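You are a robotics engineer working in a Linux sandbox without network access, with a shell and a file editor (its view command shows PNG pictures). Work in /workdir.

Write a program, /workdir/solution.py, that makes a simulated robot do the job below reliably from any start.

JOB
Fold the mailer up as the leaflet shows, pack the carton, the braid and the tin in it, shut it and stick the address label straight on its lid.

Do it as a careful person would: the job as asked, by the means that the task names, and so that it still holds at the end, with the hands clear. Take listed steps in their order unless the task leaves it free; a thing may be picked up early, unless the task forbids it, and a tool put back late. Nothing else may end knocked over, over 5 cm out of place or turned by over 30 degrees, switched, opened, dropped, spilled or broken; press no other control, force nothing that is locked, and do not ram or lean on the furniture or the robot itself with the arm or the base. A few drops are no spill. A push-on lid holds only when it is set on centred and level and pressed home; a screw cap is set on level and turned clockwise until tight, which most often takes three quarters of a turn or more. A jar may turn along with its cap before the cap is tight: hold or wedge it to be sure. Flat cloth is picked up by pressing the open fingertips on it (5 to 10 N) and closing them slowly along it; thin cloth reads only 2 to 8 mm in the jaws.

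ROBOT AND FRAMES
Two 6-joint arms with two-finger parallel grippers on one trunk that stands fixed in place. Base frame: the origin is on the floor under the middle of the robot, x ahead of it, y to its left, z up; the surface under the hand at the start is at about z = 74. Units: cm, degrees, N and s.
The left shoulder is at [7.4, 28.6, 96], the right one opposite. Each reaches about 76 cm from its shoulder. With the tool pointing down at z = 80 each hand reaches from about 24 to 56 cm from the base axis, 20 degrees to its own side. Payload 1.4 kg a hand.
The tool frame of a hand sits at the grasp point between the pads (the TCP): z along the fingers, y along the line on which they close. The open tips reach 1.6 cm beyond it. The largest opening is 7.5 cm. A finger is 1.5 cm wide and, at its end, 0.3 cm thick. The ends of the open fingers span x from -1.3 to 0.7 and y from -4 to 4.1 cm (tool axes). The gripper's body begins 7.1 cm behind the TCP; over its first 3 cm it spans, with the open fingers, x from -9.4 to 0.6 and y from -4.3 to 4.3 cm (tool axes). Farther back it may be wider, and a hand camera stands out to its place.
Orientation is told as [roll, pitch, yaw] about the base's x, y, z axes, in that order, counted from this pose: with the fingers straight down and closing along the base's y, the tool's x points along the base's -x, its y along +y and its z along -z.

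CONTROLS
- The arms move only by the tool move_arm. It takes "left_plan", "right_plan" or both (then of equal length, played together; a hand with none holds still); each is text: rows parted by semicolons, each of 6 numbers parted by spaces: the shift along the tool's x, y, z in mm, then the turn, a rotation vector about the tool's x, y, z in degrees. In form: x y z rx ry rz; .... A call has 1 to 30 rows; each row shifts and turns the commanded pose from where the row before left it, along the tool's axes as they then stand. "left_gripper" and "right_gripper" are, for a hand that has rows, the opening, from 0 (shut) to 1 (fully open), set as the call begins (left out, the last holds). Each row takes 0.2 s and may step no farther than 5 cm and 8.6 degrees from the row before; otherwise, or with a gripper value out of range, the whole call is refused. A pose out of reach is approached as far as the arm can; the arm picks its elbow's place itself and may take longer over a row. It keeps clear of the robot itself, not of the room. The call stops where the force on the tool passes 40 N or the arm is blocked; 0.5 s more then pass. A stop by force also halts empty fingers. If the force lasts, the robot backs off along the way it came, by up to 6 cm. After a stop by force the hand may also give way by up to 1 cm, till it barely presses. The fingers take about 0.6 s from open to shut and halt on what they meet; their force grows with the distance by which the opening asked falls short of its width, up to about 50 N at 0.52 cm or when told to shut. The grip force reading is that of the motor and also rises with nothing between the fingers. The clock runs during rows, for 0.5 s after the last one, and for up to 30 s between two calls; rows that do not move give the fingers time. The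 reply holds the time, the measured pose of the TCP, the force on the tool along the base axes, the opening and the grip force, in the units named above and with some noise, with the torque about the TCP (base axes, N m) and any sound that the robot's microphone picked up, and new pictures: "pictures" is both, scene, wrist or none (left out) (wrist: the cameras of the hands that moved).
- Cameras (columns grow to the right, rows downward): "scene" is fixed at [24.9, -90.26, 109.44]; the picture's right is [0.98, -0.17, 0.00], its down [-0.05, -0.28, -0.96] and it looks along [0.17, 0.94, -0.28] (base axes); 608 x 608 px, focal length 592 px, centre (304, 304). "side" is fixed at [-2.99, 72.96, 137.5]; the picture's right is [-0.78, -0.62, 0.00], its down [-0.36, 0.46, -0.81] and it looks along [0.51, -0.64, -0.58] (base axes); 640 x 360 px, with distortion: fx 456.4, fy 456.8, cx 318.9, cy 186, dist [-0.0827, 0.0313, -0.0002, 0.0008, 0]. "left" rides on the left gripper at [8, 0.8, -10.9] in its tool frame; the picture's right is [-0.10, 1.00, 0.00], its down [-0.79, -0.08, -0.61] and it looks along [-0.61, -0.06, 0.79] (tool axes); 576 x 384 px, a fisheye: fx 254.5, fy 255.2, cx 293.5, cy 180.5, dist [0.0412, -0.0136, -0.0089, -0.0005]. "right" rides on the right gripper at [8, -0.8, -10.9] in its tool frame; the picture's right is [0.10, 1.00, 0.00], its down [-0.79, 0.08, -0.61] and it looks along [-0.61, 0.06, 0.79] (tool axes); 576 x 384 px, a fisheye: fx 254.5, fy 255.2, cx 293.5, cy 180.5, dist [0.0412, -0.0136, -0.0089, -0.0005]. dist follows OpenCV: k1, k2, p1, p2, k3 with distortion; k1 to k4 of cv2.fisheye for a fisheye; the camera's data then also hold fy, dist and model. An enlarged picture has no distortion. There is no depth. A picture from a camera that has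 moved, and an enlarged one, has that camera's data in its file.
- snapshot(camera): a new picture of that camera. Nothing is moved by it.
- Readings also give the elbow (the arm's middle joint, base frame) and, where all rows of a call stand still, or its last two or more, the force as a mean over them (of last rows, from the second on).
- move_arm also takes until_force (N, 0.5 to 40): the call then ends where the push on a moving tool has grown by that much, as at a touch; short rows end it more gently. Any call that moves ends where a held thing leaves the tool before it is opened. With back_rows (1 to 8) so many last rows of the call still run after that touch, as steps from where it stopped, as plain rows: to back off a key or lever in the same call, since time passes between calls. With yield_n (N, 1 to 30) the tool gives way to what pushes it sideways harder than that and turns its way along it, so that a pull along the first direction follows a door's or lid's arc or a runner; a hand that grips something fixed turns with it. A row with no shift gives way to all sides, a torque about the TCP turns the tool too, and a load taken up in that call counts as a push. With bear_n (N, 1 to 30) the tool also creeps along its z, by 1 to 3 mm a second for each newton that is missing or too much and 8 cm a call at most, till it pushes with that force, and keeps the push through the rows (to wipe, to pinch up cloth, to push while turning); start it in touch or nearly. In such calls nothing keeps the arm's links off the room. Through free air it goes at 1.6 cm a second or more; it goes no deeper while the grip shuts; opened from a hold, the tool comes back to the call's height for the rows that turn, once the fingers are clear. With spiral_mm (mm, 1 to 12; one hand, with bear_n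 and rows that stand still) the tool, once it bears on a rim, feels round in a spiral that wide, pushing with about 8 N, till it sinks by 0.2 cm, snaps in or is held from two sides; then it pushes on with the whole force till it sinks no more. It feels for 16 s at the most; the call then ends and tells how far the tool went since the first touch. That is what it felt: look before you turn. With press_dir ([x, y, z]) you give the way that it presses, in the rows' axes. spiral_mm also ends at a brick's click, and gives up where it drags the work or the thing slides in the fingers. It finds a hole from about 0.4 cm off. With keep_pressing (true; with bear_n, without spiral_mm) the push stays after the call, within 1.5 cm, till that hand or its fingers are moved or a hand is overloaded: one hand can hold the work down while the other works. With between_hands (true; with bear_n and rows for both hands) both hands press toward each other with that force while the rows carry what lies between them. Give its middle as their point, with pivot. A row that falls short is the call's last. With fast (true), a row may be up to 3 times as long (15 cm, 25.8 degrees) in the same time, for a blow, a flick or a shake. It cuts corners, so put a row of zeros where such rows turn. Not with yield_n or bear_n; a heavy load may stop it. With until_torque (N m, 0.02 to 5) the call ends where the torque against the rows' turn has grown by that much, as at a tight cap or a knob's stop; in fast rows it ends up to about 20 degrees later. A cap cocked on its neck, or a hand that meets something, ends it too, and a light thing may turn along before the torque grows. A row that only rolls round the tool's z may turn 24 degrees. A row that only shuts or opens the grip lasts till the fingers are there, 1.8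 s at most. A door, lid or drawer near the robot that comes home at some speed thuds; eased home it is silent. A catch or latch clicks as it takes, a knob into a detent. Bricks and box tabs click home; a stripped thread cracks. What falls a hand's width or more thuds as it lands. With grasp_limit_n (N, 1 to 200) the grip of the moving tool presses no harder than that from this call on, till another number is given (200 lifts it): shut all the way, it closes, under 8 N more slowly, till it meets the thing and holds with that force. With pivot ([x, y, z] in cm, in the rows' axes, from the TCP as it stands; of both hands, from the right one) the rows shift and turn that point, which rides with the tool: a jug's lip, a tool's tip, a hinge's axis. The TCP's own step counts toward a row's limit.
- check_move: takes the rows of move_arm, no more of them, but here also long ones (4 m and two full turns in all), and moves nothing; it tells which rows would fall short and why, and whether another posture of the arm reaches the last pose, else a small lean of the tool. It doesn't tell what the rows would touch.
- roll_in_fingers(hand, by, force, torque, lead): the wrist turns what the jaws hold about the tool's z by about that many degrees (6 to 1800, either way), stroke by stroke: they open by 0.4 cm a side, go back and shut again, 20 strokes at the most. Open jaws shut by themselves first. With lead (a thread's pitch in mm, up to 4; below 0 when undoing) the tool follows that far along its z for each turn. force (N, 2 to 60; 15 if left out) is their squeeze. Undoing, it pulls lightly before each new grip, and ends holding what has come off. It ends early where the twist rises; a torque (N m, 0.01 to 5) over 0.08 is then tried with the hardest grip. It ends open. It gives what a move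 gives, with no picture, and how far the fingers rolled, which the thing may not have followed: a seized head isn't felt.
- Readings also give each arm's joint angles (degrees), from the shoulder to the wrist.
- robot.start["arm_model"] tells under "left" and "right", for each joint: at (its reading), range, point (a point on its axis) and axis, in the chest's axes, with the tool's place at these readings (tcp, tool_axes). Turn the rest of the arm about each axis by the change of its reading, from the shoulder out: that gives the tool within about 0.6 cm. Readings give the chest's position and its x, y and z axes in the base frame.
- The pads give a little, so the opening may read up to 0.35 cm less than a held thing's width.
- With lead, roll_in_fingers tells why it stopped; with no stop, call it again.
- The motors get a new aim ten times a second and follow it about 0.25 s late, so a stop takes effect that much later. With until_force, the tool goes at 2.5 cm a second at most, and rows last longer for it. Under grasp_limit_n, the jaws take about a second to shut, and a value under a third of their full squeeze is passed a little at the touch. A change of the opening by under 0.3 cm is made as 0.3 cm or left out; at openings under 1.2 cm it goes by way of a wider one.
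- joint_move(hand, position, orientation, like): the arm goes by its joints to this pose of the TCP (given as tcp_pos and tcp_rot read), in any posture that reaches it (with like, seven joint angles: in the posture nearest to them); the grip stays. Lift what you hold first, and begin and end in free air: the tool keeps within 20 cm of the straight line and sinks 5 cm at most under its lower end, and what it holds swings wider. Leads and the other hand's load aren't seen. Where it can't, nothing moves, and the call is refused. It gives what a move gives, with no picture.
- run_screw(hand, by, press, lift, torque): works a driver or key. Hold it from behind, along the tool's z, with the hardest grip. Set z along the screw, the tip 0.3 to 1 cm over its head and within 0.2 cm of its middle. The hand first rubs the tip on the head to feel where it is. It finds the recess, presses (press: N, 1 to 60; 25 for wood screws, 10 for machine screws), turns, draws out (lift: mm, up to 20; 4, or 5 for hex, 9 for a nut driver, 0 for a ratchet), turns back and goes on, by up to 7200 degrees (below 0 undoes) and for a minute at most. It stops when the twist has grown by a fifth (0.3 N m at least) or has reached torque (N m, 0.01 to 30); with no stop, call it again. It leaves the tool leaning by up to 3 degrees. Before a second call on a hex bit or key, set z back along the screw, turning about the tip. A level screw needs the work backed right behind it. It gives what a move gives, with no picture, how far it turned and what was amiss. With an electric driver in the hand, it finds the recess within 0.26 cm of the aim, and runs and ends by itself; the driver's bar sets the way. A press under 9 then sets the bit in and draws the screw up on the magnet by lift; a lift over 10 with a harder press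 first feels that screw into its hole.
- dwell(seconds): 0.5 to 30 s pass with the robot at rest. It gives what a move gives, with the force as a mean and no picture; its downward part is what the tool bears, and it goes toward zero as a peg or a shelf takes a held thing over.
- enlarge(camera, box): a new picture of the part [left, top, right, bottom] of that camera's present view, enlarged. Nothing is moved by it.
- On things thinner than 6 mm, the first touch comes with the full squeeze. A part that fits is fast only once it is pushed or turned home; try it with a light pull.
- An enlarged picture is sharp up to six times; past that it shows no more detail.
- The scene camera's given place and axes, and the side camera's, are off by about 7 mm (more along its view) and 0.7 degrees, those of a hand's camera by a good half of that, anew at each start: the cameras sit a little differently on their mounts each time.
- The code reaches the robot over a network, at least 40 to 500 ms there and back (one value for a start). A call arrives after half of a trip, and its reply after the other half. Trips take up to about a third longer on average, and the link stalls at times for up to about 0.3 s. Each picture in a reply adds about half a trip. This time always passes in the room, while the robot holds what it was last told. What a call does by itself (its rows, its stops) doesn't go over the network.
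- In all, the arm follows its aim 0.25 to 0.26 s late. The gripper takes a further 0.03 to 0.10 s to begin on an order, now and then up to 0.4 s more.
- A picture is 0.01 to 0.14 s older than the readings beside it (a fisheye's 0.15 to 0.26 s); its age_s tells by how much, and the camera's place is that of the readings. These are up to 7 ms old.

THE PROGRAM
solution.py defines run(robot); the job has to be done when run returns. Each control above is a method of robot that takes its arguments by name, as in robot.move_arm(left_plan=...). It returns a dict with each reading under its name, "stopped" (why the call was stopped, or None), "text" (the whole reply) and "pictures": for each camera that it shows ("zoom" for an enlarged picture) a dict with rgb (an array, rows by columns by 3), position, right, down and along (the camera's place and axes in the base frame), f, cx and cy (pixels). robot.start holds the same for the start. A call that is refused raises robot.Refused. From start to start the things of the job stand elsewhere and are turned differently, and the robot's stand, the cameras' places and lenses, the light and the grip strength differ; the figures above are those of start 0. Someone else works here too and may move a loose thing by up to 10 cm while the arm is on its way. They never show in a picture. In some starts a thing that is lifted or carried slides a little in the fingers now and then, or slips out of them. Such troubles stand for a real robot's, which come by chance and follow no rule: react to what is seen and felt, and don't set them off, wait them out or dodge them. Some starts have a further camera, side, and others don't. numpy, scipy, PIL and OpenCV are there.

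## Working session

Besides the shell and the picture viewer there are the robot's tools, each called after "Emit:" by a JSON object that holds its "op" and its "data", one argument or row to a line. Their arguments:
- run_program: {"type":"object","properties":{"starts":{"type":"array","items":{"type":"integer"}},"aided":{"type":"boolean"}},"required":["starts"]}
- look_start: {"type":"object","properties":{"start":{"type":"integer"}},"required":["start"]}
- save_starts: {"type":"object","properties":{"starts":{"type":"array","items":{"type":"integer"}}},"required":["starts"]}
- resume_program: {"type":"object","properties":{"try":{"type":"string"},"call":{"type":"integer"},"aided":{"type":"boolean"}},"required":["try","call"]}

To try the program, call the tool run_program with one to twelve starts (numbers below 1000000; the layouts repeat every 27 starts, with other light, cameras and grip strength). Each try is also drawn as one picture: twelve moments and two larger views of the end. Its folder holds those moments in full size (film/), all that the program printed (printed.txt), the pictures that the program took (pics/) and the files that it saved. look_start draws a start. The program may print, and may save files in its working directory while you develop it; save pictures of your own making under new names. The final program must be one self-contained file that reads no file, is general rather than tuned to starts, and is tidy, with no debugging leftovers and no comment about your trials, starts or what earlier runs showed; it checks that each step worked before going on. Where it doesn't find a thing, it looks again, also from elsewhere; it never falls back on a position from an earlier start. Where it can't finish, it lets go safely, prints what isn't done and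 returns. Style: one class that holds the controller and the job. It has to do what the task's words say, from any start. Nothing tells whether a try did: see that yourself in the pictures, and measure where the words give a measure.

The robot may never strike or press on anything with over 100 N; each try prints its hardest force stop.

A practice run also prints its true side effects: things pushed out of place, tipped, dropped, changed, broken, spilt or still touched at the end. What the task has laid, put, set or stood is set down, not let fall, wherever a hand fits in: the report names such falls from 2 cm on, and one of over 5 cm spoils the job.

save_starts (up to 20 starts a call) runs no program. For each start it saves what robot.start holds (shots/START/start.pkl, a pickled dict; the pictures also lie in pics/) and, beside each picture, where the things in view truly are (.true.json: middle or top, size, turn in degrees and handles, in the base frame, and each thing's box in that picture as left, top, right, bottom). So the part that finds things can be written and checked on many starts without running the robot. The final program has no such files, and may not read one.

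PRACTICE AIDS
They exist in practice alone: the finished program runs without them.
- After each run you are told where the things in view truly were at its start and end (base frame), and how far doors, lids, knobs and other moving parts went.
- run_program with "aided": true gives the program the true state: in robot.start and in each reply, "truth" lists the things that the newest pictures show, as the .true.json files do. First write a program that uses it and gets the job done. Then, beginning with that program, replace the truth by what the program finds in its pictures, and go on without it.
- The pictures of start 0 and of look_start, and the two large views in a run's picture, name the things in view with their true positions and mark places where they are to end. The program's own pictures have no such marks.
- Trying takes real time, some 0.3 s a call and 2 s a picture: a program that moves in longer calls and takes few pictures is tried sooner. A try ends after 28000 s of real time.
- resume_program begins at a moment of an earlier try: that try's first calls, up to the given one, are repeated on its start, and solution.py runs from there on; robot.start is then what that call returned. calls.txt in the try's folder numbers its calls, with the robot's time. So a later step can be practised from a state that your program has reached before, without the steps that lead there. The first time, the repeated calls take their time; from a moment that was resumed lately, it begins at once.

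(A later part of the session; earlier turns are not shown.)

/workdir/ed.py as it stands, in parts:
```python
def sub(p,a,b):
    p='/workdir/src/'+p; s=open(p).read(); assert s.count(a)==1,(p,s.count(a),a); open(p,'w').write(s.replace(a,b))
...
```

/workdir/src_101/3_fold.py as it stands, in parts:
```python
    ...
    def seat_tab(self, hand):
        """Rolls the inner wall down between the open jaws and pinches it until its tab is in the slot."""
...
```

```bash
cd /workdir; ls; cat final.sh; wc -l src/*.py; grep -n "def " src/3_fold.py
```

```text
b.sh
blank0.py
boxplaces.pkl
bx.sh
cal7.pkl
core0.py
core1.py
devh.py
dv.py
ed.py
exp.py
final.sh
final_099.py
fing.py
fit0.py
fit1.py
fit2.py
fit3.py
geo.py
head7.py
kv.py
lg.sh
lk.sh
lr.sh
ls2.py
lstat.py
lv.py
lx.sh
mk.sh
mm.py
mock.py
mont.py
ov.py
pics
pm.py
runs
shots
show.py
sm.py
sm2.sh
solution.py
src
src_073
src_090
src_095
src_098
src_101
src_pre_wrap
st1.py
st2.py
st3.py
stages.txt
stages0.txt
stages1.txt
start0
t.py
t1.py
t10.py
t11.py
t12.py
t2.py
t3.py
t4.py
t5.py
t6.py
t7.py
t8.py
t9.py
tools_list.py
tv.py
v
zs.sh
#!/bin/bash
# builds the self-contained program (no dev calls) -> solution.py
cd /workdir; cat src/[0-9]_*.py | grep -vE '^\s*self\.(peek|zoom|zoomb|zoomh|log)\(.*\)$' > solution.py
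python3 -c "import solution"; grep -nE 'self\.(peek|zoom|log)' solution.py; python3 -m pyflakes solution.py 2>/dev/null; wc -l solution.py
   570 src/0_head.py
   422 src/1_core.py
   127 src/2_drag.py
   322 src/3_fold.py
   158 src/4_pack.py
   119 src/5_lid.py
   138 src/6_label.py
    46 src/7_job.py
     4 src/9_tail.py
  1906 total
4:    def measure(self, hands, name, candidates):
12:    def astray(self, hand):
16:    def bite(self, hand, at, edge, gap, force=12):
30:    def fold_back_ear(self, hand):
34:        def path(pitch):
37:        def corners(pitch):
53:    def crease_back_ear(self, hand):
64:    def park(self, hand, axes, u=18, v=-3, z=14):
67:    def fold_front_wall(self):
90:    def stand_front_wall(self):
102:    def on_front_wall(self, hand, u, z, push=(0, 0, 0)):
107:    def fold_front_ear(self, hand):
111:        def at(angle, up=0):
131:    def crease_front_ear(self, hand):
143:    def on_back_ear(self, hand, angle, pitch, down=0, back=0):
149:    def take_by_ear(self, hand, angle, pitch):
162:    def raise_back_wall(self):
185:    def held(self, down, roll=0, inward=0):
191:    def hold(self, down, roll=0):
194:    def let_go(self, hand, *onward, gap=3):
200:    def on_side(self, hand, u, z, tilt=0, gap=0):
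204:    def round_side(self, hand, z, angle, radius, *rest):
208:    def roll_side(self, hand):
212:        def at(*place):
228:    def seat_tab(self, hand):
232:        def palm(up, down=0):
254:    def press_side(self, hand):
258:        def top(up, down=0):
265:    def gather_side(self, hand):
271:    def stands_firm(self, hand):
277:    def lock_side(self, hand):
296:    def take_by_side(self, hand):
306:    def change_hands(self):
316:    def shift_box(self, goal):
```

```bash
cd /workdir; cat src/3_fold.py
```

```text
    # ------------------------------------------------------------ folding the box

    def measure(self, hands, name, candidates):
        """Looks at one crease and gives its angle."""
        views = [self.view(hand) for hand in hands]
        for _ in range(2):
            self.angles[name] = likeliest(views, self.place, self.angles, name, candidates)
            self.find_mailer(views, [name])
        return self.angles[name]

    def astray(self, hand):
        """How far the hand is from where it was sent."""
        return np.linalg.norm(self.where(hand)[0] - self.aim[hand][0])

    def bite(self, hand, at, edge, gap, force=12):
        """Catches a flat flap's edge with a finger pad and bends it up far enough to stay off the table."""
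        self.go(hand, at(0, edge + .45, 8, up=9), grip=gap)
        for _ in range(3):
            self.go(hand, at(0, edge + .45, 8, up=1.2))
            self.go(hand, at(0, edge + .45, 8), at(0, edge + .45, 8, down=12), step=.3)
            self.work(hand, at(0, edge, 8, inward=force, down=9), step=.3, hold=1)
            self.work(hand, at(0, edge, 8, inward=force, down=1),
                      *[at(a, edge, 8, inward=force, onward=3) for a in (10, 20, 30, 40)])
            caught = self.astray(hand) < 2.2
            self.work(hand, at(40, edge, 8, inward=3, onward=3), at(36, edge + 1.2, 8), at(15, edge + 1.2, 15))
            if caught:
                break

    def fold_back_ear(self, hand):
        """Gets under a back ear and folds it right over, while the other hand holds the blank down."""
        g, v, edge, gap = SIDE[hand], 7.5, 4.65, 4.5

        def path(pitch):
            return arc((g * EAR, v, 0), g * U, across(hand, 0, pitch), gap, tip_for(pitch)[0])

        def corners(pitch):
            return [path(pitch)(0, edge, 8), path(pitch)(0, edge, 8, up=9), path(pitch)(90, edge, 28)]

        at = path(self.least_pitch(hand, corners, range(5, 41, 5)))
        self.pin(OTHER[hand], -g * 2.5, v)
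        if self.angles.get(f'{hand} back ear', 0) < 12:
            self.bite(hand, at, edge, gap)
        else:
            self.go(hand, at(15, edge + 1.2, 20, up=8), at(15, edge + 1.2, 20), grip=gap)
        self.go(hand, at(4, edge + .7, 28), at(7, edge - .4, 28), *[at(a, edge - .8, 28) for a in (20, 35, 50)],
                *[at(a, edge - 1.1, 28 + (a - 65) / 12, up=.15) for a in range(65, 166, 20)],
                at(180, edge - 1.1, 37, down=3, up=.6), step=1, hold=2)
        self.peek(hand)
        self.go(hand, *[at(a, edge - .5, 30, up=.3) for a in (150, 120, 90, 65)], at(65, edge + 4, 20), step=2)
        self.unpin()

    def crease_back_ear(self, hand):
        """Creases a back ear so that it springs back to stand upright."""
        for _ in range(5):
            self.keep_square()
            with self.warily():
                self.fold_back_ear(hand)
            self.go(OTHER[hand], self.aside(OTHER[hand], 8, 2, 11))
            if self.measure(HANDS, f'{hand} back ear', range(0, 111, 5)) > 65:
                return
        raise Trouble(f'the {hand} back ear would not fold')

    def park(self, hand, axes, u=18, v=-3, z=14):
        self.go(hand, pose((SIDE[hand] * u, v, z), axes))

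    def fold_front_wall(self):
        """Gets under the front wall and folds it well over toward the base, where it is kept for a while."""
        edge, gap = LID - WALL, 4.5
        first, at = (arc((u, -WALL, 0), -V, along('right', 30), gap, .7) for u in (3, 6))
        self.drive({'right': self.swing('right', pose((18, -3, 14), across('right', 10)))})
        self.park('right', along('right'), v=-9)
        if self.angles.get('front', 0) < 25:
            self.pin('left', 1.5, 0, 30)
            self.bite('right', first, edge, gap, 15)
            self.unpin(3)
        else:
            self.go('right', at(15, edge + 1.2, 20, up=8), grip=gap)
        self.pin('left', -4, 2.5, 15, above=3)
        self.work('right', at(12, edge + 1.2, 20), at(6.5, edge + .7, 20), at(6.5, edge - .4, 20),
                  *[at(a, edge - .9, 20, onward=4) for a in (14, 22, 35, 50, 70, 85, 100)],
                  *[at(a, edge - 1.2, 20 + (a - 100) / 4, onward=push) for a, push in ((115, 4), (130, 6), (145, 10))],
                  step=1, hold=1)
        self.robot.dwell(seconds=20)
        self.peek('right')
        self.work('right', *[at(a, edge - 1, 20 + max(0, a - 100) / 4) for a in range(130, 54, -15)],
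                  at(55, edge + 2.5, 10, up=4), step=2)
        self.unpin()

    def stand_front_wall(self):
        """Creases the front wall so that it springs back to stand nearly upright."""
        for _ in range(4):
            self.keep_square()
            with self.warily():
                self.fold_front_wall()
            if self.measure(HANDS, 'front', range(0, 91, 5)) > 60:
                self.park('left', across('left', 15))
                self.park('left', along('left', 22), 14, -8)
                return
        raise Trouble('the front wall would not fold')

    def on_front_wall(self, hand, u, z, push=(0, 0, 0)):
        """The pose in which the jaws straddle the front wall and hold it nearly upright."""
        turn = spin(U * 3)
        return pose(turn @ (SIDE[hand] * u, 0, z) - WALL * V, turn @ along(hand, 40), (-.6, 0, TIP), push)

    def fold_front_ear(self, hand):
        """Sweeps a front ear inward and pinches it flat while the other hand holds the wall; tells if it was caught."""
        g, holder, gap, radius, turn = SIDE[hand], OTHER[hand], 4.8, 3.3, spin(U * 3)

        def at(angle, up=0):
            return pose(turn @ (g * (EAR + radius * cos(angle)), radius * sin(angle), 3) + (0, -WALL, up),
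                        turn @ along(hand, np.interp(angle, (-35, 60), (22, 40))), (-.6, -g * gap / 2, TIP))

        hold, pinch = self.on_front_wall(holder, 3, 4.5), self.on_front_wall(hand, 5.8, 3)
        self.move({holder: [self.on_front_wall(holder, 3, 11)], hand: [lifted(at(-35, 8), -2 * V)]},
                  {holder: 4, hand: gap})
        self.go(holder, hold)
        self.go(holder, hold, grip=0, hold=4, grasp_limit_n=40)
        self.move({holder: [self.on_front_wall(holder, 3, 4.5, -7 * Z)], hand: [lifted(at(-35), -2 * V)]}, step=1.5)
        self.go(hand, *[at(a) for a in range(-30, 136, 15)], step=1)
        self.go(hand, pinch, grip=0, hold=4, step=.5, grasp_limit_n=25)
        self.listen(self.robot.dwell(seconds=1.5))
        caught = self.gap(hand) > .37
        self.log('== pinch', self.gap(hand))
        self.go(hand, pinch, *[at(a) for a in range(135, 59, -15)], at(60, 8), grip=gap, step=1.5)
        self.go(holder, hold)
        self.go(holder, hold, hold, hold, self.on_front_wall(holder, 3, 11), grip=3)
        return caught

    def crease_front_ear(self, hand):
        """Creases a front ear so that it springs back square to the front wall."""
        name = f'{hand} front ear'
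        for _ in range(3):
            with self.warily():
                if self.fold_front_ear(hand):
                    self.angles[name] = 94
            self.look(HANDS, ['front', name])
            if self.angles[name] > 60:
                return
        raise Trouble(f'the {name} would not fold')

    def on_back_ear(self, hand, angle, pitch, down=0, back=0):
        """The pose in which the jaws straddle a back ear while the back wall stands at this angle."""
        axes = across(hand, 0, pitch)
        return pose(spin(U * angle) @ (SIDE[hand] * EAR, 4.6, 2.8) + (0, WALL, CARD / 2) - back * axes[:, 2], axes,
                    (0, 0, 0), -down * Z)

    def take_by_ear(self, hand, angle, pitch):
        """Pinches a back ear while the back wall stands at this angle."""
        for gap in (3, 4.5, 6):
            self.go(hand, *[self.on_back_ear(hand, angle, pitch, back=back) for back in (7, 3)], grip=gap)
            self.go(hand, self.on_back_ear(hand, angle, pitch), step=1)
            self.go(hand, self.on_back_ear(hand, angle, pitch), grip=0, hold=4, grasp_limit_n=200)
            if .08 < self.gap(hand) < .7:
                return
            self.go(hand, *[self.on_back_ear(hand, angle, pitch, back=back) for back in (0, 0, 0, 9)], grip=gap)
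            self.angles['back'] = angle
            self.look([hand], [f'{hand} back ear'])
        raise Trouble(f'the {hand} back ear was missed')

    def raise_back_wall(self):
        """Turns the back wall upright by its ears, hand over hand; the left hand then keeps it there."""
        self.move({hand: [pose((g * 14, -4, 16), along(hand)), pose((g * 13, 0, 15), across(hand, 0, 10))]
                   for hand, g in SIDE.items()})
        for hand in HANDS * 4:
            angle = np.clip(self.angles.get('back', 0), 0, 88)
            until = min(angle + 36, 89)
            first = self.least_pitch(hand, lambda p: [self.on_back_ear(hand, angle, p, back=b) for b in (0, 6)],
                                     np.arange(45 - until + angle, 46, 3))
            self.take_by_ear(hand, angle, first)
            if self.holding:
                here = self.held(0)
                self.go(OTHER[hand], here, here, here, lifted(here, -7 * here[1][:, 2]), grip=3)
            turning = [self.on_back_ear(hand, a, first + a - angle, 3) for a in np.linspace(angle, until, 5)]
            self.go(hand, *turning, step=1)
            self.holding, self.angles['back'] = (hand, turning[-1]), until - 3
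            self.go(OTHER[hand], self.aside(OTHER[hand]))
            self.look([OTHER[hand]], ['back'])
            if hand == 'left' and self.angles['back'] > 84:
                self.hold(9)
                return
        raise Trouble('the back wall would not stand up')

    def held(self, down, roll=0, inward=0):
        """The holding hand's pose when it presses the box down or rolls it up on its own side."""
        hand, (tcp, axes, _) = self.holding
        edge, turn = SIDE[hand] * OUTER * U, spin(V * SIDE[hand] * roll)
        return edge + turn @ (tcp - edge), turn @ axes, np.r_[-SIDE[hand] * inward, 0, -down, 0, 0, 0]

    def hold(self, down, roll=0):
        self.go(self.holding[0], self.held(down, roll), step=1)

    def let_go(self, hand, *onward, gap=3):
        """Opens the jaws where they are, lifts them off the wall that they held and goes on."""
        here = lifted(self.to_mailer(self.aim[hand]), 0)
        self.go(hand, here)
        self.go(hand, here, here, here, lifted(here, (0, -1.5, 8.5)), *onward, grip=gap, step=2.5)

    def on_side(self, hand, u, z, tilt=0, gap=0):
        """The pose with the inner fingertip at a point, leaning back far enough to clear the lid."""
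        return pose((SIDE[hand] * u, .4, z), across(hand, tilt, 32), (0, SIDE[hand] * gap / 2, TIP))

    def round_side(self, hand, z, angle, radius, *rest):
        """The same, with the point given by its angle and radius from a crease of the outer wall."""
        return self.on_side(hand, OUTER + radius * cos(angle), z + radius * sin(angle), *rest)

    def roll_side(self, hand):
        """Gets under a side strip while the other hand tips the box, and stands it up against the ears."""
        holder, gap = OTHER[hand], 5.4

        def at(*place):
            return self.round_side(hand, *place)

        self.move({hand: [self.on_side(hand, 20, 13, 25), self.on_side(hand, 26, 8, 40)],
                   holder: [self.held(3), self.held(2, 8)]}, {hand: 0})
        self.go(hand, self.on_side(hand, 26, 2.6, 45), self.on_side(hand, 22.4, 2.6, 45), step=1.5)
        self.move({hand: [at(0, 14, 13, 45)], holder: [self.held(3), self.held(12)]}, step=1)
        self.go(hand, *[at(0, a, 13, 45) for a in (22, 33, 45)], step=1.5)
        self.peek(hand)
        self.go(hand, at(0, 50, 12.8, 40, gap), grip=gap, step=1)
        self.go(hand, at(0, 65, 12.5, 38, gap), at(0, 80, 11.5, 35, gap), at(0, 87, 10.5, 35, gap), step=1.5)
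        self.move({hand: [at(HEIGHT, *place, gap) for place in ((100, 3.1, 35), (120, 3.3, 32), (140, 3.7, 27))],
                   holder: [self.held(12, 0, push) for push in (3, 5, 4)]}, step=1)
        self.angles.update({f'{hand} outer': 90, f'{hand} top': 34, f'{hand} inner': 12})
        self.locate([self.view(hand)], ['lid'])

    def seat_tab(self, hand):
        """Rolls the inner wall down between the open jaws and pinches it until its tab is in the slot."""
        gap = 5.4

        def palm(up, down=0):
            return pose((SIDE[hand] * 9.2, -4.4, HEIGHT + .35 + up), across(hand, 0, 41), (.6, 0, -7.1), -down * Z)

        self.move({hand: [self.on_side(hand, 4.6, 7.5, 13, gap)], OTHER[hand]: [self.held(12)]}, step=1)
        self.go(hand, *[self.on_side(hand, *place, gap) for place in ((4.5, 5.5, 5), (4.3, 3, 0), (4.3, 1.6, 0))],
                step=1)
        self.peek(hand)
        self.go(hand, self.on_side(hand, 6.7, 1.5, 0, 2.8), grip=2.8, hold=1, step=.7)
        self.go(hand, self.on_side(hand, 8.8, 1.5), grip=0, hold=5, grasp_limit_n=30)
        self.peek(hand)
        seated, clicks = self.gap(hand) < 1.3, self.clicks
        if seated:
            self.go(hand, self.on_side(hand, 8.9, 1.5), self.on_side(hand, 8.9, 1.5), palm(1), grip=2, step=1)
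            up, push = self.press(hand, palm, 18)
            for limit in (18, 24, 30, 30):
                if self.clicks > clicks:
                    break
                self.go(hand, palm(up, push), grip=0, hold=6, grasp_limit_n=limit)
                self.go(hand, palm(up + .1, push), grip=2, hold=2)
        self.let_go(hand)
        return seated

    def press_side(self, hand):
        """Presses a rolled side wall home from above."""
        g = SIDE[hand]

        def top(up, down=0):
            return pose((g * 8.8, 0, HEIGHT + .15 + up), along(hand, 4, 8), push=-down * Z)

        self.go(hand, lifted(top(4), 2 * g * U), top(2), top(1.2), grip=0)
        up, _ = self.press(hand, top, 22, .3)
        self.go(hand, top(up), top(3), lifted(top(5), 4 * g * U), pose((g * 13, -1.5, 13), across(hand, 0, 25)))

    def gather_side(self, hand):
        """Stands a side wall that has sprung back up again, with the open jaws round its top."""
        self.go(hand, self.on_side(hand, 17, 14, 45, OPENING), self.on_side(hand, 17, 9, 45, OPENING), grip=OPENING)
        self.move({hand: [self.on_side(hand, 4.4, 9.2, 45, OPENING)], OTHER[hand]: [self.held(12, 0, 4)]}, step=1.5)
        self.go(hand, self.on_side(hand, 5.1, 8.5, 35, 5.4), grip=5.4, step=.5)

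    def stands_firm(self, hand):
        """Nudges a side wall, which makes it spring open unless it is locked, and looks at it."""
        self.gather_side(hand)
        self.let_go(hand, self.aside(hand), gap=OPENING)
        return likeliest([self.view(hand)], self.place, self.angles, f'{hand} outer', (30, 50, 70, 90)) == 90

    def lock_side(self, hand):
        """Rolls the inner wall in and presses it down until its tab clicks."""
        clicks = self.clicks
        self.move({hand: [self.on_side(hand, 5.4, 8.9, 20, 5.4)], OTHER[hand]: [self.held(12, 0, 2)]}, step=1)
        self.angles.update({f'{hand} {name}': 90 for name in ('outer', 'top', 'inner')})
        for attempt in range(8):
            try:
                if attempt:
                    self.gather_side(hand)
                if self.seat_tab(hand):
                    self.press_side(hand)
            except Blocked:
                self.hold(12)
                self.let_go(hand)
            if self.clicks > clicks:
                return
        if not self.stands_firm(hand):
            raise Trouble(f'the {hand} side wall would not lock')

    def take_by_side(self, hand):
        """Pinches a finished side wall."""
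        grip = self.on_side(hand, 9, 3)
        self.go(hand, lifted(grip, (0, -1.5, 8)), grip=4)
        self.go(hand, grip, step=1.5)
        self.go(hand, grip, grip=0, hold=4, grasp_limit_n=200)
        if self.gap(hand) < .5:
            raise Trouble(f'the {hand} side wall was missed')
        self.holding = hand, grip

    def change_hands(self):
        """The right hand takes the box over and slides it to where the left strip has room."""
        self.take_by_side('right')
        self.let_go('left', self.aside('left'))
        self.angles.update(back=88, front=88)
        self.look(['left'], ['lid'])
        room = [u + 1j * v for u in range(-37, 13, 2) for v in range(-8, 7, 2)]
        self.shift_box(self.free_place(room, 38.5, 0))
        self.look(['left'], ['lid'])

    def shift_box(self, goal):
        """Slides the box over the table with the right hand, which holds it; the left one keeps beside it."""
        places = np.linspace(self.place, goal, 5)
        self.drive({'right': [self.to_base(self.held(0), place) for place in places],
                    'left': [self.to_base(self.aside('left', place=place), place) for place in places]},
                   step=1.5, hold=2)
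        self.place = np.array(goal, float)
```

```bash
cd /workdir; cat src/1_core.py
```

```text
class Trouble(Exception):
    """A step did not work."""


class Blocked(Trouble):
    """A move was stopped on its way."""


class MailerJob:
    """Controls the two arms and does the job."""

    def __init__(self, robot):
        self.robot, self.reply = robot, robot.start
        chest = np.array(robot.start['chest position'])
        self.arms = {}
        for hand in HANDS:
            model = robot.start['arm_model'][hand]
            self.arms[hand] = {
                'at': np.array(model['at'])[JOINTS], 'range': np.array(model['range'])[JOINTS],
                'points': np.array(model['point'])[JOINTS] + chest, 'axes': unit(np.array(model['axis'])[JOINTS]),
                'tcp': np.array(model['tcp']) + chest,
                'tool': Rotation.from_matrix(np.array(model['tool_axes']).T).as_matrix()}
            self.arms[hand]['home'] = self.inverse(hand, np.array([38, -31 * SIDE[hand], 82]), np.diag([-1, 1, -1.]))[0]
        self.errors = {hand: USUAL_ERRORS.copy() for hand in HANDS}
        self.command = {hand: self.reading(hand) for hand in HANDS}
        self.aim = {hand: self.where(hand) for hand in HANDS}
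        self.doubts = {hand: [] for hand in HANDS}
        self.sightings, self.mounts, self.browns = [], [], {}
        self.place = np.array([0, 0, -90.])
        self.angles = {}
        self.clicks = self.edge = 0
        self.tray = self.feeder = self.working_place = None
        self.pinned = self.holding = self.carrying = self.way_back = None

    # ------------------------------------------------------------ arms

    def forward(self, hand, joints):
        """The tool's pose, and the joints' axes and places, at these joint angles."""
        arm, turn, shift, axes, points = self.arms[hand], np.eye(3), np.zeros(3), [], []
        for axis, point, angle in zip(arm['axes'], arm['points'], joints - arm['at']):
            axes.append(turn @ axis)
            points.append(turn @ point + shift)
            turn = turn @ spin(axis * angle)
            shift = points[-1] - turn @ point
        return turn @ arm['tcp'] + shift, turn @ arm['tool'], np.array(axes), np.array(points)

    def inverse(self, hand, tcp, tool, joints=None, margin=1):
        """Joint angles for a pose, and by how much they miss it."""
        arm = self.arms[hand]
        joints = np.array([0, 20, 80, 80, 90, 0.]) if joints is None else joints
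        for _ in range(60):
            now, now_tool, axes, points = self.forward(hand, joints)
            miss = np.r_[tcp - now, 20 * np.radians(spin_of(tool @ now_tool.T))]
            if np.linalg.norm(miss) < .005:
                break
            slope = np.r_[np.cross(axes, now - points).T, 20 * axes.T]
            step = np.degrees(np.linalg.solve(slope.T @ slope + .5 * np.eye(6), slope.T @ miss))
            step *= min(1, 20 / np.abs(step).max())
            joints = np.clip(joints + step, arm['range'][:, 0] + margin, arm['range'][:, 1] - margin)
        return joints, np.linalg.norm(miss)

    def weight_on(self, hand, joints):
        """The torques (N m) that the arm's own weight puts on its joints."""
        tcp, tool, axes, points = self.forward(hand, joints)
        masses = np.array([0, 1.2, 1, .4, .4, .7])
        centres = np.array([points[0], points[1:3].mean(0), points[2:4].mean(0), points[4], points[4],
                            tcp - 12 * tool[:, 2]])
        return np.array([axes[i] @ np.cross(masses[i:] @ (centres[i:] - points[i]), -.098 * Z) for i in range(6)])

    @staticmethod
    def deflection(errors, torques):
        """How far the joints truly stand from their readings under these torques."""
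        return errors[:6] + np.r_[0, errors[12:16], 0] * torques

    def reading(self, hand):
        turn = Rotation.from_euler('xyz', self.reply[f'{hand}_tcp_rot'], degrees=True).as_matrix()
        return np.array(self.reply[f'{hand}_tcp_pos']), turn * [-1, 1, -1]

    def joints(self, hand):
        return self.inverse(hand, *self.reading(hand), np.array(self.reply[f'{hand}_joint angles'])[JOINTS], 0)[0]

    def truly(self, hand, joints, torques, errors):
        """The tool's true place and axes at these joint readings."""
        tcp, tool = self.forward(hand, joints + self.deflection(errors, torques))[:2]
        return tcp + errors[16:], tool

    def where(self, hand):
        """The tool's true pose in the base frame."""
        joints = self.joints(hand)
        return self.truly(hand, joints, self.weight_on(hand, joints), self.errors[hand]) + (np.zeros(6),)

    def posture(self, hand, target, joints=None, margin=1):
        """The true joint angles for a pose of the base frame, and by how much they miss it."""
        return self.inverse(hand, target[0] - self.errors[hand][16:], target[1], joints, margin)

    def to_base(self, target, place=None):
        origin, axes = frame_of(self.place if place is None else place)
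        return origin + axes @ target[0], axes @ target[1], (target[2].reshape(2, 3) @ axes.T).ravel()

    def to_mailer(self, target):
        origin, axes = frame_of(self.place)
        return axes.T @ (target[0] - origin), axes.T @ target[1], (target[2].reshape(2, 3) @ axes).ravel()

    def leeway(self, hand, targets, place=None):
        """The least room (cm) that the arm has in these poses, 3 degrees of a joint's range counting as 1 cm."""
        joints, least = None, np.inf
        for target in targets:
            tcp, tool, _ = self.to_base(target, place)
            joints, miss = self.posture(hand, (tcp, tool), joints, 0)
            if miss > .1:
                return -miss
            centres = np.r_[tcp + HAND_BALLS[:, :3] @ tool.T, self.forward(hand, joints)[3][3:5]]
            rooms = [np.linalg.norm(np.maximum(0, np.abs(centres - BEAM[0]) - BEAM[1]), axis=1), centres[:, 2] - TABLE]
            if self.feeder is not None:
                outside = [-cv2.pointPolygonTest(np.float32(self.feeder), (x, y), True) for x, y, _ in centres]
                rooms.append(np.hypot(np.maximum(0, outside), np.maximum(0, centres[:, 2] - TABLE - FEEDER)))
            least = min(least, (np.array(rooms) - np.r_[HAND_BALLS[:, 3], 3.5, 3.5]).min() + 1.5,
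                        np.abs(self.arms[hand]['range'].T - joints).min() / 3)
        return least

    def reaches(self, hand, targets, place=None):
        """Whether the arm reaches these poses with its joints well inside their ranges."""
        joints = None
        for target in targets:
            joints, miss = self.posture(hand, self.to_base(target, place), joints, 6)
            if miss > .1:
                return False
        return True

    def least_pitch(self, hand, targets_at, pitches, place=None):
        """The first of the pitches at which the arm reaches all of targets_at(pitch)."""
        for pitch in pitches:
            if self.reaches(hand, targets_at(pitch), place):
                return pitch
        raise Trouble(f'the {hand} hand cannot reach its work')

    def hover(self, hand, point, axes, place=None):
        """A pose in the air that leans toward the hand's shoulder as far as it must to be reached."""
        origin, frame = frame_of(self.place if place is None else place)
        lean = unit(np.cross(Z, (self.arms[hand]['points'][0] - origin) @ frame - point))
        tilt = self.least_pitch(hand, lambda tilt: [pose(point, spin(lean * tilt) @ axes)],
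                                [*range(0, 61, 5), -10, -20], place)
        return pose(point, spin(lean * tilt) @ axes)

    def aside(self, hand, u=14, v=-3, z=16, place=None):
        """A pose beside the box from which the hand's camera sees it."""
        return self.hover(hand, (SIDE[hand] * u, v, z), across(hand, 0, 12), place)

    def command_for(self, hand, target, joints):
        """The pose to ask for so that the soft arm gets to the target and pushes as it says."""
        (joints, miss), wrench = self.posture(hand, target, joints), target[2]
        if miss > .5:
            raise Trouble(f'a pose is out of the {hand} hand\'s reach')
        tcp, _, axes, points = self.forward(hand, joints)
        push = (np.cross(axes, tcp - points) @ wrench[:3] + axes @ wrench[3:]) / 100
        sag = self.deflection(self.errors[hand], self.weight_on(hand, joints) - push)
        return self.forward(hand, joints - sag + np.degrees(push / STIFFNESS))[:2], joints

    def drive(self, ways, grip=None, step=3.0, hold=0, **options):
        """Moves the hands through poses of the base frame, in rows no longer than step."""
        rows = {hand: [] for hand in ways}
        last = {hand: self.aim[hand] for hand in ways}
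        for k in range(max(map(len, ways.values()))):
            goal = {hand: way[min(k, len(way) - 1)] for hand, way in ways.items()}
            change = {hand: (goal[hand][0] - a[0], spin_of(a[1].T @ goal[hand][1]), goal[hand][2] - a[2])
                      for hand, a in last.items()}
            count = max(int(np.ceil(max(np.linalg.norm(shift) / step, np.linalg.norm(turn) / min(7.5, 4 * step),
                                        np.linalg.norm(push[:3]) / 3, .5) - 1e-6))
                        for shift, turn, push in change.values())
            for hand, (shift, turn, push) in change.items():
                a = last[hand]
                rows[hand] += [(a[0] + shift * t, a[1] @ spin(turn * t), a[2] + push * t)
                               for t in np.arange(1, count + 1) / count]
            last = goal
        for hand in ways:
            rows[hand] += rows[hand][-1:] * hold
        grips = {f'{hand}_gripper': gap / OPENING for hand, gap in (grip or {}).items()}
        while any(rows.values()):
            plans = {hand: self.plan(hand, way[:30]) for hand, way in rows.items()}
            texts = {f'{hand}_plan': plan[0] for hand, plan in plans.items()}
            self.listen(self.robot.move_arm(**texts, **grips, **options))
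            for hand, plan in plans.items():
                self.command[hand], self.aim[hand] = plan[1], rows[hand][:30][-1]
            stop, done = self.reply['stopped'] or 'out of reach' * ('short' in self.reply['text']), 30
            if stop:
                count = max(map(len, rows.values()))
                rows = {hand: rows.get(hand, [self.aim[hand]] * count) for hand in HANDS}
                for hand in HANDS if self.reply['stopped'] else ways:
                    self.command[hand], self.aim[hand] = self.reading(hand), self.where(hand)
                    self.doubts[hand] = [.25, .33, .5, 1]
                if 'left the tool' not in stop:
                    raise Blocked(f'a move was cut short: {stop}')
                if self.carrying:
                    raise Trouble(f'the {self.carrying} slipped out of the fingers')
                done = min(int(re.search(r'\d+', stop)[0]), count - 3)
            rows = {hand: way[max(0, done):] for hand, way in rows.items()}
        for hand in ways:
            if self.doubts[hand] and self.in_free_air(hand):
                self.settle(hand, self.doubts[hand].pop())

    def plan(self, hand, rows):
        """The text that takes one hand through these poses, and the pose that it is then asked to keep."""
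        joints, steps, (asked, axes) = self.joints(hand), [], self.command[hand]
        for row in rows:
            (tcp, tool), joints = self.command_for(hand, row, joints)
            shift, turn = (tcp - asked) @ axes, spin_of(axes.T @ tool)
            share = 1 / max(1, np.linalg.norm(shift) / 4.9, np.linalg.norm(turn) / 8.5)
            steps.append(' '.join(f'{x * share:.3f}' for x in [*shift * 10, *turn]))
            asked, axes = asked + axes @ shift * share, axes @ spin(turn * share)
        return ';'.join(steps), (asked, axes)

    def listen(self, reply):
        self.reply = reply
        self.clicks += str(reply.get('heard', '')).count('click')

    def move(self, ways, grip=None, place=None, **options):
        """Moves the hands through poses of the mailer's frame, or of the frame at another place."""
        ways = {hand: [self.to_base(target, place) for target in way] for hand, way in ways.items()}
        self.drive(ways, grip, **options)

    def swing(self, hand, target, place=None):
        """Poses of the base frame by which the joints turn evenly to a target, the tool not sinking on the way."""
        start, goal = self.aim[hand], self.to_base(target, place)
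        first, last = self.posture(hand, start, self.joints(hand))[0], self.posture(hand, goal)[0]
        way = []
        for share in np.linspace(0, 1, 3 + int(np.abs(last - first).max() / 15))[1:-1]:
            tcp, tool = self.forward(hand, first + (last - first) * share)[:2]
            tcp = tcp + self.errors[hand][16:]
            way.append((tcp + Z * max(0, min(start[0][2], goal[0][2]) - tcp[2]), tool, np.zeros(6)))
        return way + [goal]

    def go(self, hand, *way, grip=None, **options):
        self.move({hand: way}, None if grip is None else {hand: grip}, **options)

    def press(self, hand, at, force, up=.6):
        """Feels its way down onto something and bears on it, at(height, push) being the pose; gives both."""
        push = 0
        for _ in range(10):
            self.go(hand, at(up, push), step=.5)
            felt = self.reply[f'{hand}_force'][2]
            if push and (abs(felt - force) < 4 or felt < force and up <= -1.2):
                break
            if push or felt > 6 or up < -.4:
                up, push = max(-1.2, up + (felt - 2 - 1.4 * push) / 24), (force - 2) / 1.4
            else:
                up -= .3
        return up, push

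    def pin(self, hand, u, v, tilt=25, force=21, above=9):
        """Holds the card down on the table with one hand's shut fingertips."""
        def at(up, force=0):
            return leaning(pitch, up, force)

        def leaning(pitch, up, force=0):
            return pose((u, v, CARD + up), across(hand, tilt, pitch), tip_for(pitch), -force * Z)

        pitch = self.least_pitch(hand, lambda p: [leaning(p, 0), leaning(p, 9)], range(0, 33, 8))
        self.go(hand, at(above), at(1), grip=0)
        up, push = self.press(hand, at, force, -.45)
        self.pinned = hand, np.array([u, v, CARD + up]), across(hand, tilt, pitch), tip_for(pitch), -push * Z

    def unpin(self, up=9):
        hand, point, axes, part, _ = self.pinned
        self.go(hand, pose(point + .2 * Z, axes, part), pose(point + up * Z, axes, part))
        self.pinned = None

    def work(self, hand, *way, grip=None, **options):
        """Moves one hand while the pinning hand takes up its sideways push."""
        holder, point, axes, part, push = self.pinned
        bracing = [pose(point, axes, part, push - target[2][:3] * [.7, .7, 0]) for target in way]
        self.move({hand: way, holder: bracing}, None if grip is None else {hand: grip}, **options)

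    @contextmanager
    def warily(self):
        """Frees both hands from the card if a move is stopped, so that the step can be tried again."""
        try:
            yield
        except Blocked:
            self.pinned = None
            self.drive({hand: [lifted(aim, 0)] * 3 + [raised_to(aim, 12)] for hand, aim in self.aim.items()},
                       {hand: max(2.5, min(OPENING, self.gap(hand))) for hand in HANDS})

    def in_free_air(self, hand):
        tcp, _, wrench = self.aim[hand]
        return (tcp[2] > TABLE + 10 and not wrench.any() and np.linalg.norm(self.reply[f'{hand}_force']) < 9
                and (self.gap(hand) < .02 or self.reply[f'{hand}_grasp_force'] < 3))

    def settle(self, hand, share=.3):
        """Draws the remembered command toward the reading, so that no offset stays after a stop or builds up."""
        (tcp, tool), (now, now_tool) = self.command[hand], self.reading(hand)
        self.command[hand] = tcp + share * (now - tcp), tool @ spin(share * spin_of(tool.T @ now_tool))

    def gap(self, hand):
        return self.reply[f'{hand}_finger_gap']

    # ------------------------------------------------------------ cameras

    def raw_view(self, hand):
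        picture, joints = self.robot.snapshot(camera=hand)['pictures'][hand], self.joints(hand)
        return dict(make_view(picture), hand=hand, tool=self.reading(hand), joints=joints,
                    torques=self.weight_on(hand, joints), gap=self.reply[f'{hand}_finger_gap'])

    def corrected(self, view, errors=None):
        """The view with its camera where it truly was."""
        errors = self.errors[view['hand']] if errors is None else errors
        tcp, tool = self.truly(view['hand'], view['joints'], view['torques'], errors)
        read, read_tool = view['tool']
        return dict(view, tool=(tcp, tool), position=tcp + tool @ ((view['position'] - read) @ read_tool + errors[6:9]),
                    axes=view['axes'] @ read_tool @ spin(errors[9:12]).T @ tool.T)

    def informed(self, raw):
        """The corrected view, with what is known of the table."""
        return dict(self.corrected(raw), browns=self.browns.get(raw['hand']), edge=self.edge)

    def view(self, hand):
        return self.informed(self.raw_view(hand))

    def locate(self, views, creases=()):
        """Fits the mailer's place and the named creases to its outline."""
        def state(x):
            return self.place + x[:3], {**self.angles, **{name: self.angles.get(name, 0) + change
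                                                          for name, change in zip(creases, x[3:])}}

        def model(x):
            points = np.concatenate(list(mailer_rims(*state(x)).values()))
            return [(view, points + Z * CARD / 2) for view in views]

        def wanted(x):
            return np.concatenate([against_table(view, mailer_rims(*state(x))) for view in views])

        self.believe(*state(fit_edges(model, [view['brown'] for view in views], [1, 1, 3] + [10] * len(creases),
                                      (20, 12, 8, 4, 3), .05, wanted)[0]))

    def believe(self, place, angles):
        """Takes the mailer to be at this place, without moving the hand that holds it."""
        holding = self.holding and self.to_base(self.holding[1])
        self.place, self.angles = place, angles
        self.holding = self.holding and (self.holding[0], self.to_mailer(holding))

    def find_mailer(self, views, creases=()):
        """Fits the mailer to the pictures, searching more widely if it is not about where it was left."""
        evidence, before = [card_evidence(view) for view in views], (self.place, self.angles)
        for enough in (.75, .5):
            self.locate(views, creases)
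            match = agreement(views, evidence, self.place, self.angles)
            self.log('== agree %.2f' % match)
            if match > enough:
                return
            self.believe(likeliest_place(views, evidence, *before), before[1])
        raise Trouble('the mailer does not look as it should')

    def look(self, hands=HANDS, creases=()):
        """Takes pictures and finds the mailer in them."""
        views = [self.view(hand) for hand in hands]
        self.find_mailer(views, creases)
        return views

    def calibrate(self, sightings):
        """Fits the arms' errors to groups of pictures of the flat blank; gives them, its last place and the misfit."""
        def misfit(x):
            errors = dict(zip(HANDS, x[:count].reshape(2, -1)))
            parts = [(errors[hand] - USUAL_ERRORS) / ERROR_SPREAD for hand in HANDS]
            parts += [(self.truly(hand, joints, torques, errors[hand])[0] - tcp) / HOME_SPREAD
                      for hand, joints, torques, tcp in homes]
            parts += [weight @ (errors[hand][6:12] - mount) for hand, mount, weight in self.mounts]
            for group, place in zip(sightings, x[count:].reshape(-1, 3)):
                origin, axes = frame_of(place)
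                for raw, position, camera, weight in group['views']:
                    view = self.corrected(raw, errors[raw['hand']])
                    parts.append(weight @ np.r_[(view['position'] - origin) @ axes - position,
                                                spin_of((view['axes'] @ axes).T @ camera)])
            return np.concatenate(parts)

        homes = [(hand, arm['home'], self.weight_on(hand, arm['home']), self.forward(hand, arm['home'])[0])
                 for hand, arm in self.arms.items()]
        count = 2 * len(USUAL_ERRORS)
        first = np.concatenate([self.errors[hand] for hand in HANDS] + [group['place'] for group in sightings])
        fit = least_squares(misfit, first, max_nfev=6)
        newest = fit.fun[-6 * len(sightings[-1]['views']):]
        return dict(zip(HANDS, fit.x[:count].reshape(2, -1))), fit.x[-3:], np.sqrt(np.mean(newest ** 2))

    def survey(self, stations):
        """Looks at the flat blank from several stations, which calibrates the arms and finds the blank."""
        for shift in ((0, 0, 0), (2, 0, 3), (0, 0, 6)):
            group, views = {'views': []}, []
            for station in stations:
                self.drive({hand: [lifted(station[hand], shift)] for hand in HANDS}, BOTH_OPEN, step=4)
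                for hand in HANDS:
                    self.settle(hand)
                    raw = self.raw_view(hand)
                    mount, known, share = mount_from_fingers(raw)
                    if share > .7:
                        spread = np.linalg.inv(known) + np.diag([.06] * 3 + [.1] * 3) ** 2
                        self.mounts.append((hand, mount, np.linalg.cholesky(np.linalg.inv(spread)).T))
                    view = self.informed(raw)
                    place = blank_seen_at(view)
                    view, known, count, share = camera_from_blank(view, place)
                    self.log('   view', hand, count, round(share, 2))
                    if count < 80 or share < .68:
                        continue
                    origin, axes = frame_of(place)
                    both = np.kron(np.eye(2), axes)
                    spread = 2 * both.T @ np.linalg.inv(known) @ both + np.diag([.07] * 3 + [.12] * 3) ** 2
                    numbers = {key: raw[key] for key in ('hand', 'tool', 'joints', 'torques', 'position', 'axes')}
                    group['views'].append((numbers, (view['position'] - origin) @ axes, view['axes'] @ axes,
                                           np.linalg.cholesky(np.linalg.inv(spread)).T))
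                    group['place'] = place
                    views.append(raw)
                    inside = cv2.erode(cover(view, mailer_rims(place, {})), np.ones((7, 7))) > own_hand(raw)
                    red, green, blue = table_colour(view, place)
                    self.browns[hand] = (red - blue) / (red + green + blue + 60), np.median(view['brown'][inside])
            if {view['hand'] for view in views} != set(HANDS):
                continue
            errors, place, misfit = self.calibrate(self.sightings + [group])
            if misfit < 2.5:
                self.errors, self.place = errors, place
                self.sightings.append(dict(group, place=self.place))
                self.aim = {hand: self.where(hand) for hand in HANDS}
                return [self.informed(view) for view in views]
        raise Trouble('the flat mailer was not found')
```

```bash
cd /workdir; cat src/7_job.py src/9_tail.py; cat sm2.sh; cat b.sh; cat stages1.txt
```

```text
    # ------------------------------------------------------------ the job

    def fold(self):
        """Folds the flat blank into an open box with both side walls locked."""
        self.crease_back_ear('right')
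        self.crease_back_ear('left')
        self.stand_front_wall()
        self.crease_front_ear('left')
        self.crease_front_ear('right')
        self.raise_back_wall()
        self.roll_side('right')
        self.lock_side('right')
        self.change_hands()
        self.roll_side('left')
        self.lock_side('left')

    def withdraw(self):
        """Puts back what is carried, opens both hands and lifts them clear."""
        if self.carrying:
            with suppress(Trouble):
                self.drive({'right': self.swing('right', self.to_mailer(self.way_back[0]))})
                self.drive({'right': self.way_back}, step=1, hold=1)
            self.carrying = None
        for hand in HANDS:
            try:
                here = self.where(hand)
                self.drive({hand: [here] * 3 + [raised_to(here, 16)]},
                           {hand: min(OPENING, self.gap(hand) + 1.5)}, step=2)
            except Trouble as trouble:
                print(f'The {hand} hand is not clear: {trouble}.')

    def run(self):
        steps = [('fold the mailer', (self.look_around, self.square_up, self.fold)),
                 ('pack the carton, the braid and the tin', (self.pack,)),
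                 ('shut the lid', (self.make_room_for_lid, self.crease_wings, self.fold_tuck, self.shut_lid)),
                 ('stick the label on', (self.stick_label,))]
        for k, (_, parts) in enumerate(steps):
            try:
                for part in parts:
                    part()
            except (Trouble, self.robot.Refused) as trouble:
                print(f'Stopped because {trouble}. Not done:', '; '.join(name for name, _ in steps[k:]) + '.')
                self.withdraw()
                return
        print('The mailer is folded, packed, shut and labelled.')


def run(robot):
    MailerJob(robot).run()
#!/bin/bash
# shorter summary: stages without notes are dropped
python3 /workdir/sm.py "$@" | sed -E 's/ (stand_front|raise_back|roll_[rl]|set_box_aside|wings)@[0-9]+ / /g; s/ (roll_[rl])@[0-9]+ / /g; s/\/0//g; s/,things \[[^]]*\] \[[^]]*\]//; s/(back_ear|front_ear)_([lr])@[0-9]+/\2/g; s/look_around@0://; s/tuck([0-9]+),tuck[0-9]+/t\1/g'
#!/bin/bash
# ./b.sh "stage; stage(args)"  -> dev solution.py
cd /workdir; cat src/[0-8]_*.py devh.py exp.py > solution.py
python3 - "$1" >> solution.py <<'P'
import sys
print('def run(robot): stages(robot,%r)'%[('job.'+s.strip() if '(' in s else s.strip()) for s in sys.argv[1].split(';')])
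P
python3 -c "import solution"
look_around; square_up; crease_back_ear('right'); crease_back_ear('left'); stand_front_wall; crease_front_ear('left'); crease_front_ear('right'); raise_back_wall; roll_side('right'); lock_side('right'); change_hands; roll_side('left'); lock_side('left'); pack; make_room_for_lid; crease_wings; fold_tuck; shut_lid; stick_label
```

```bash
cd /workdir; python3 - <<'P'
from ed import *
sub('3_fold.py', "                if self.seat_tab(hand):\n", "                if self.seat_tab(hand) or self.clicks > clicks:\n")
P
./final.sh; cp solution.py final_102.py
```

```text
1885 solution.py
```

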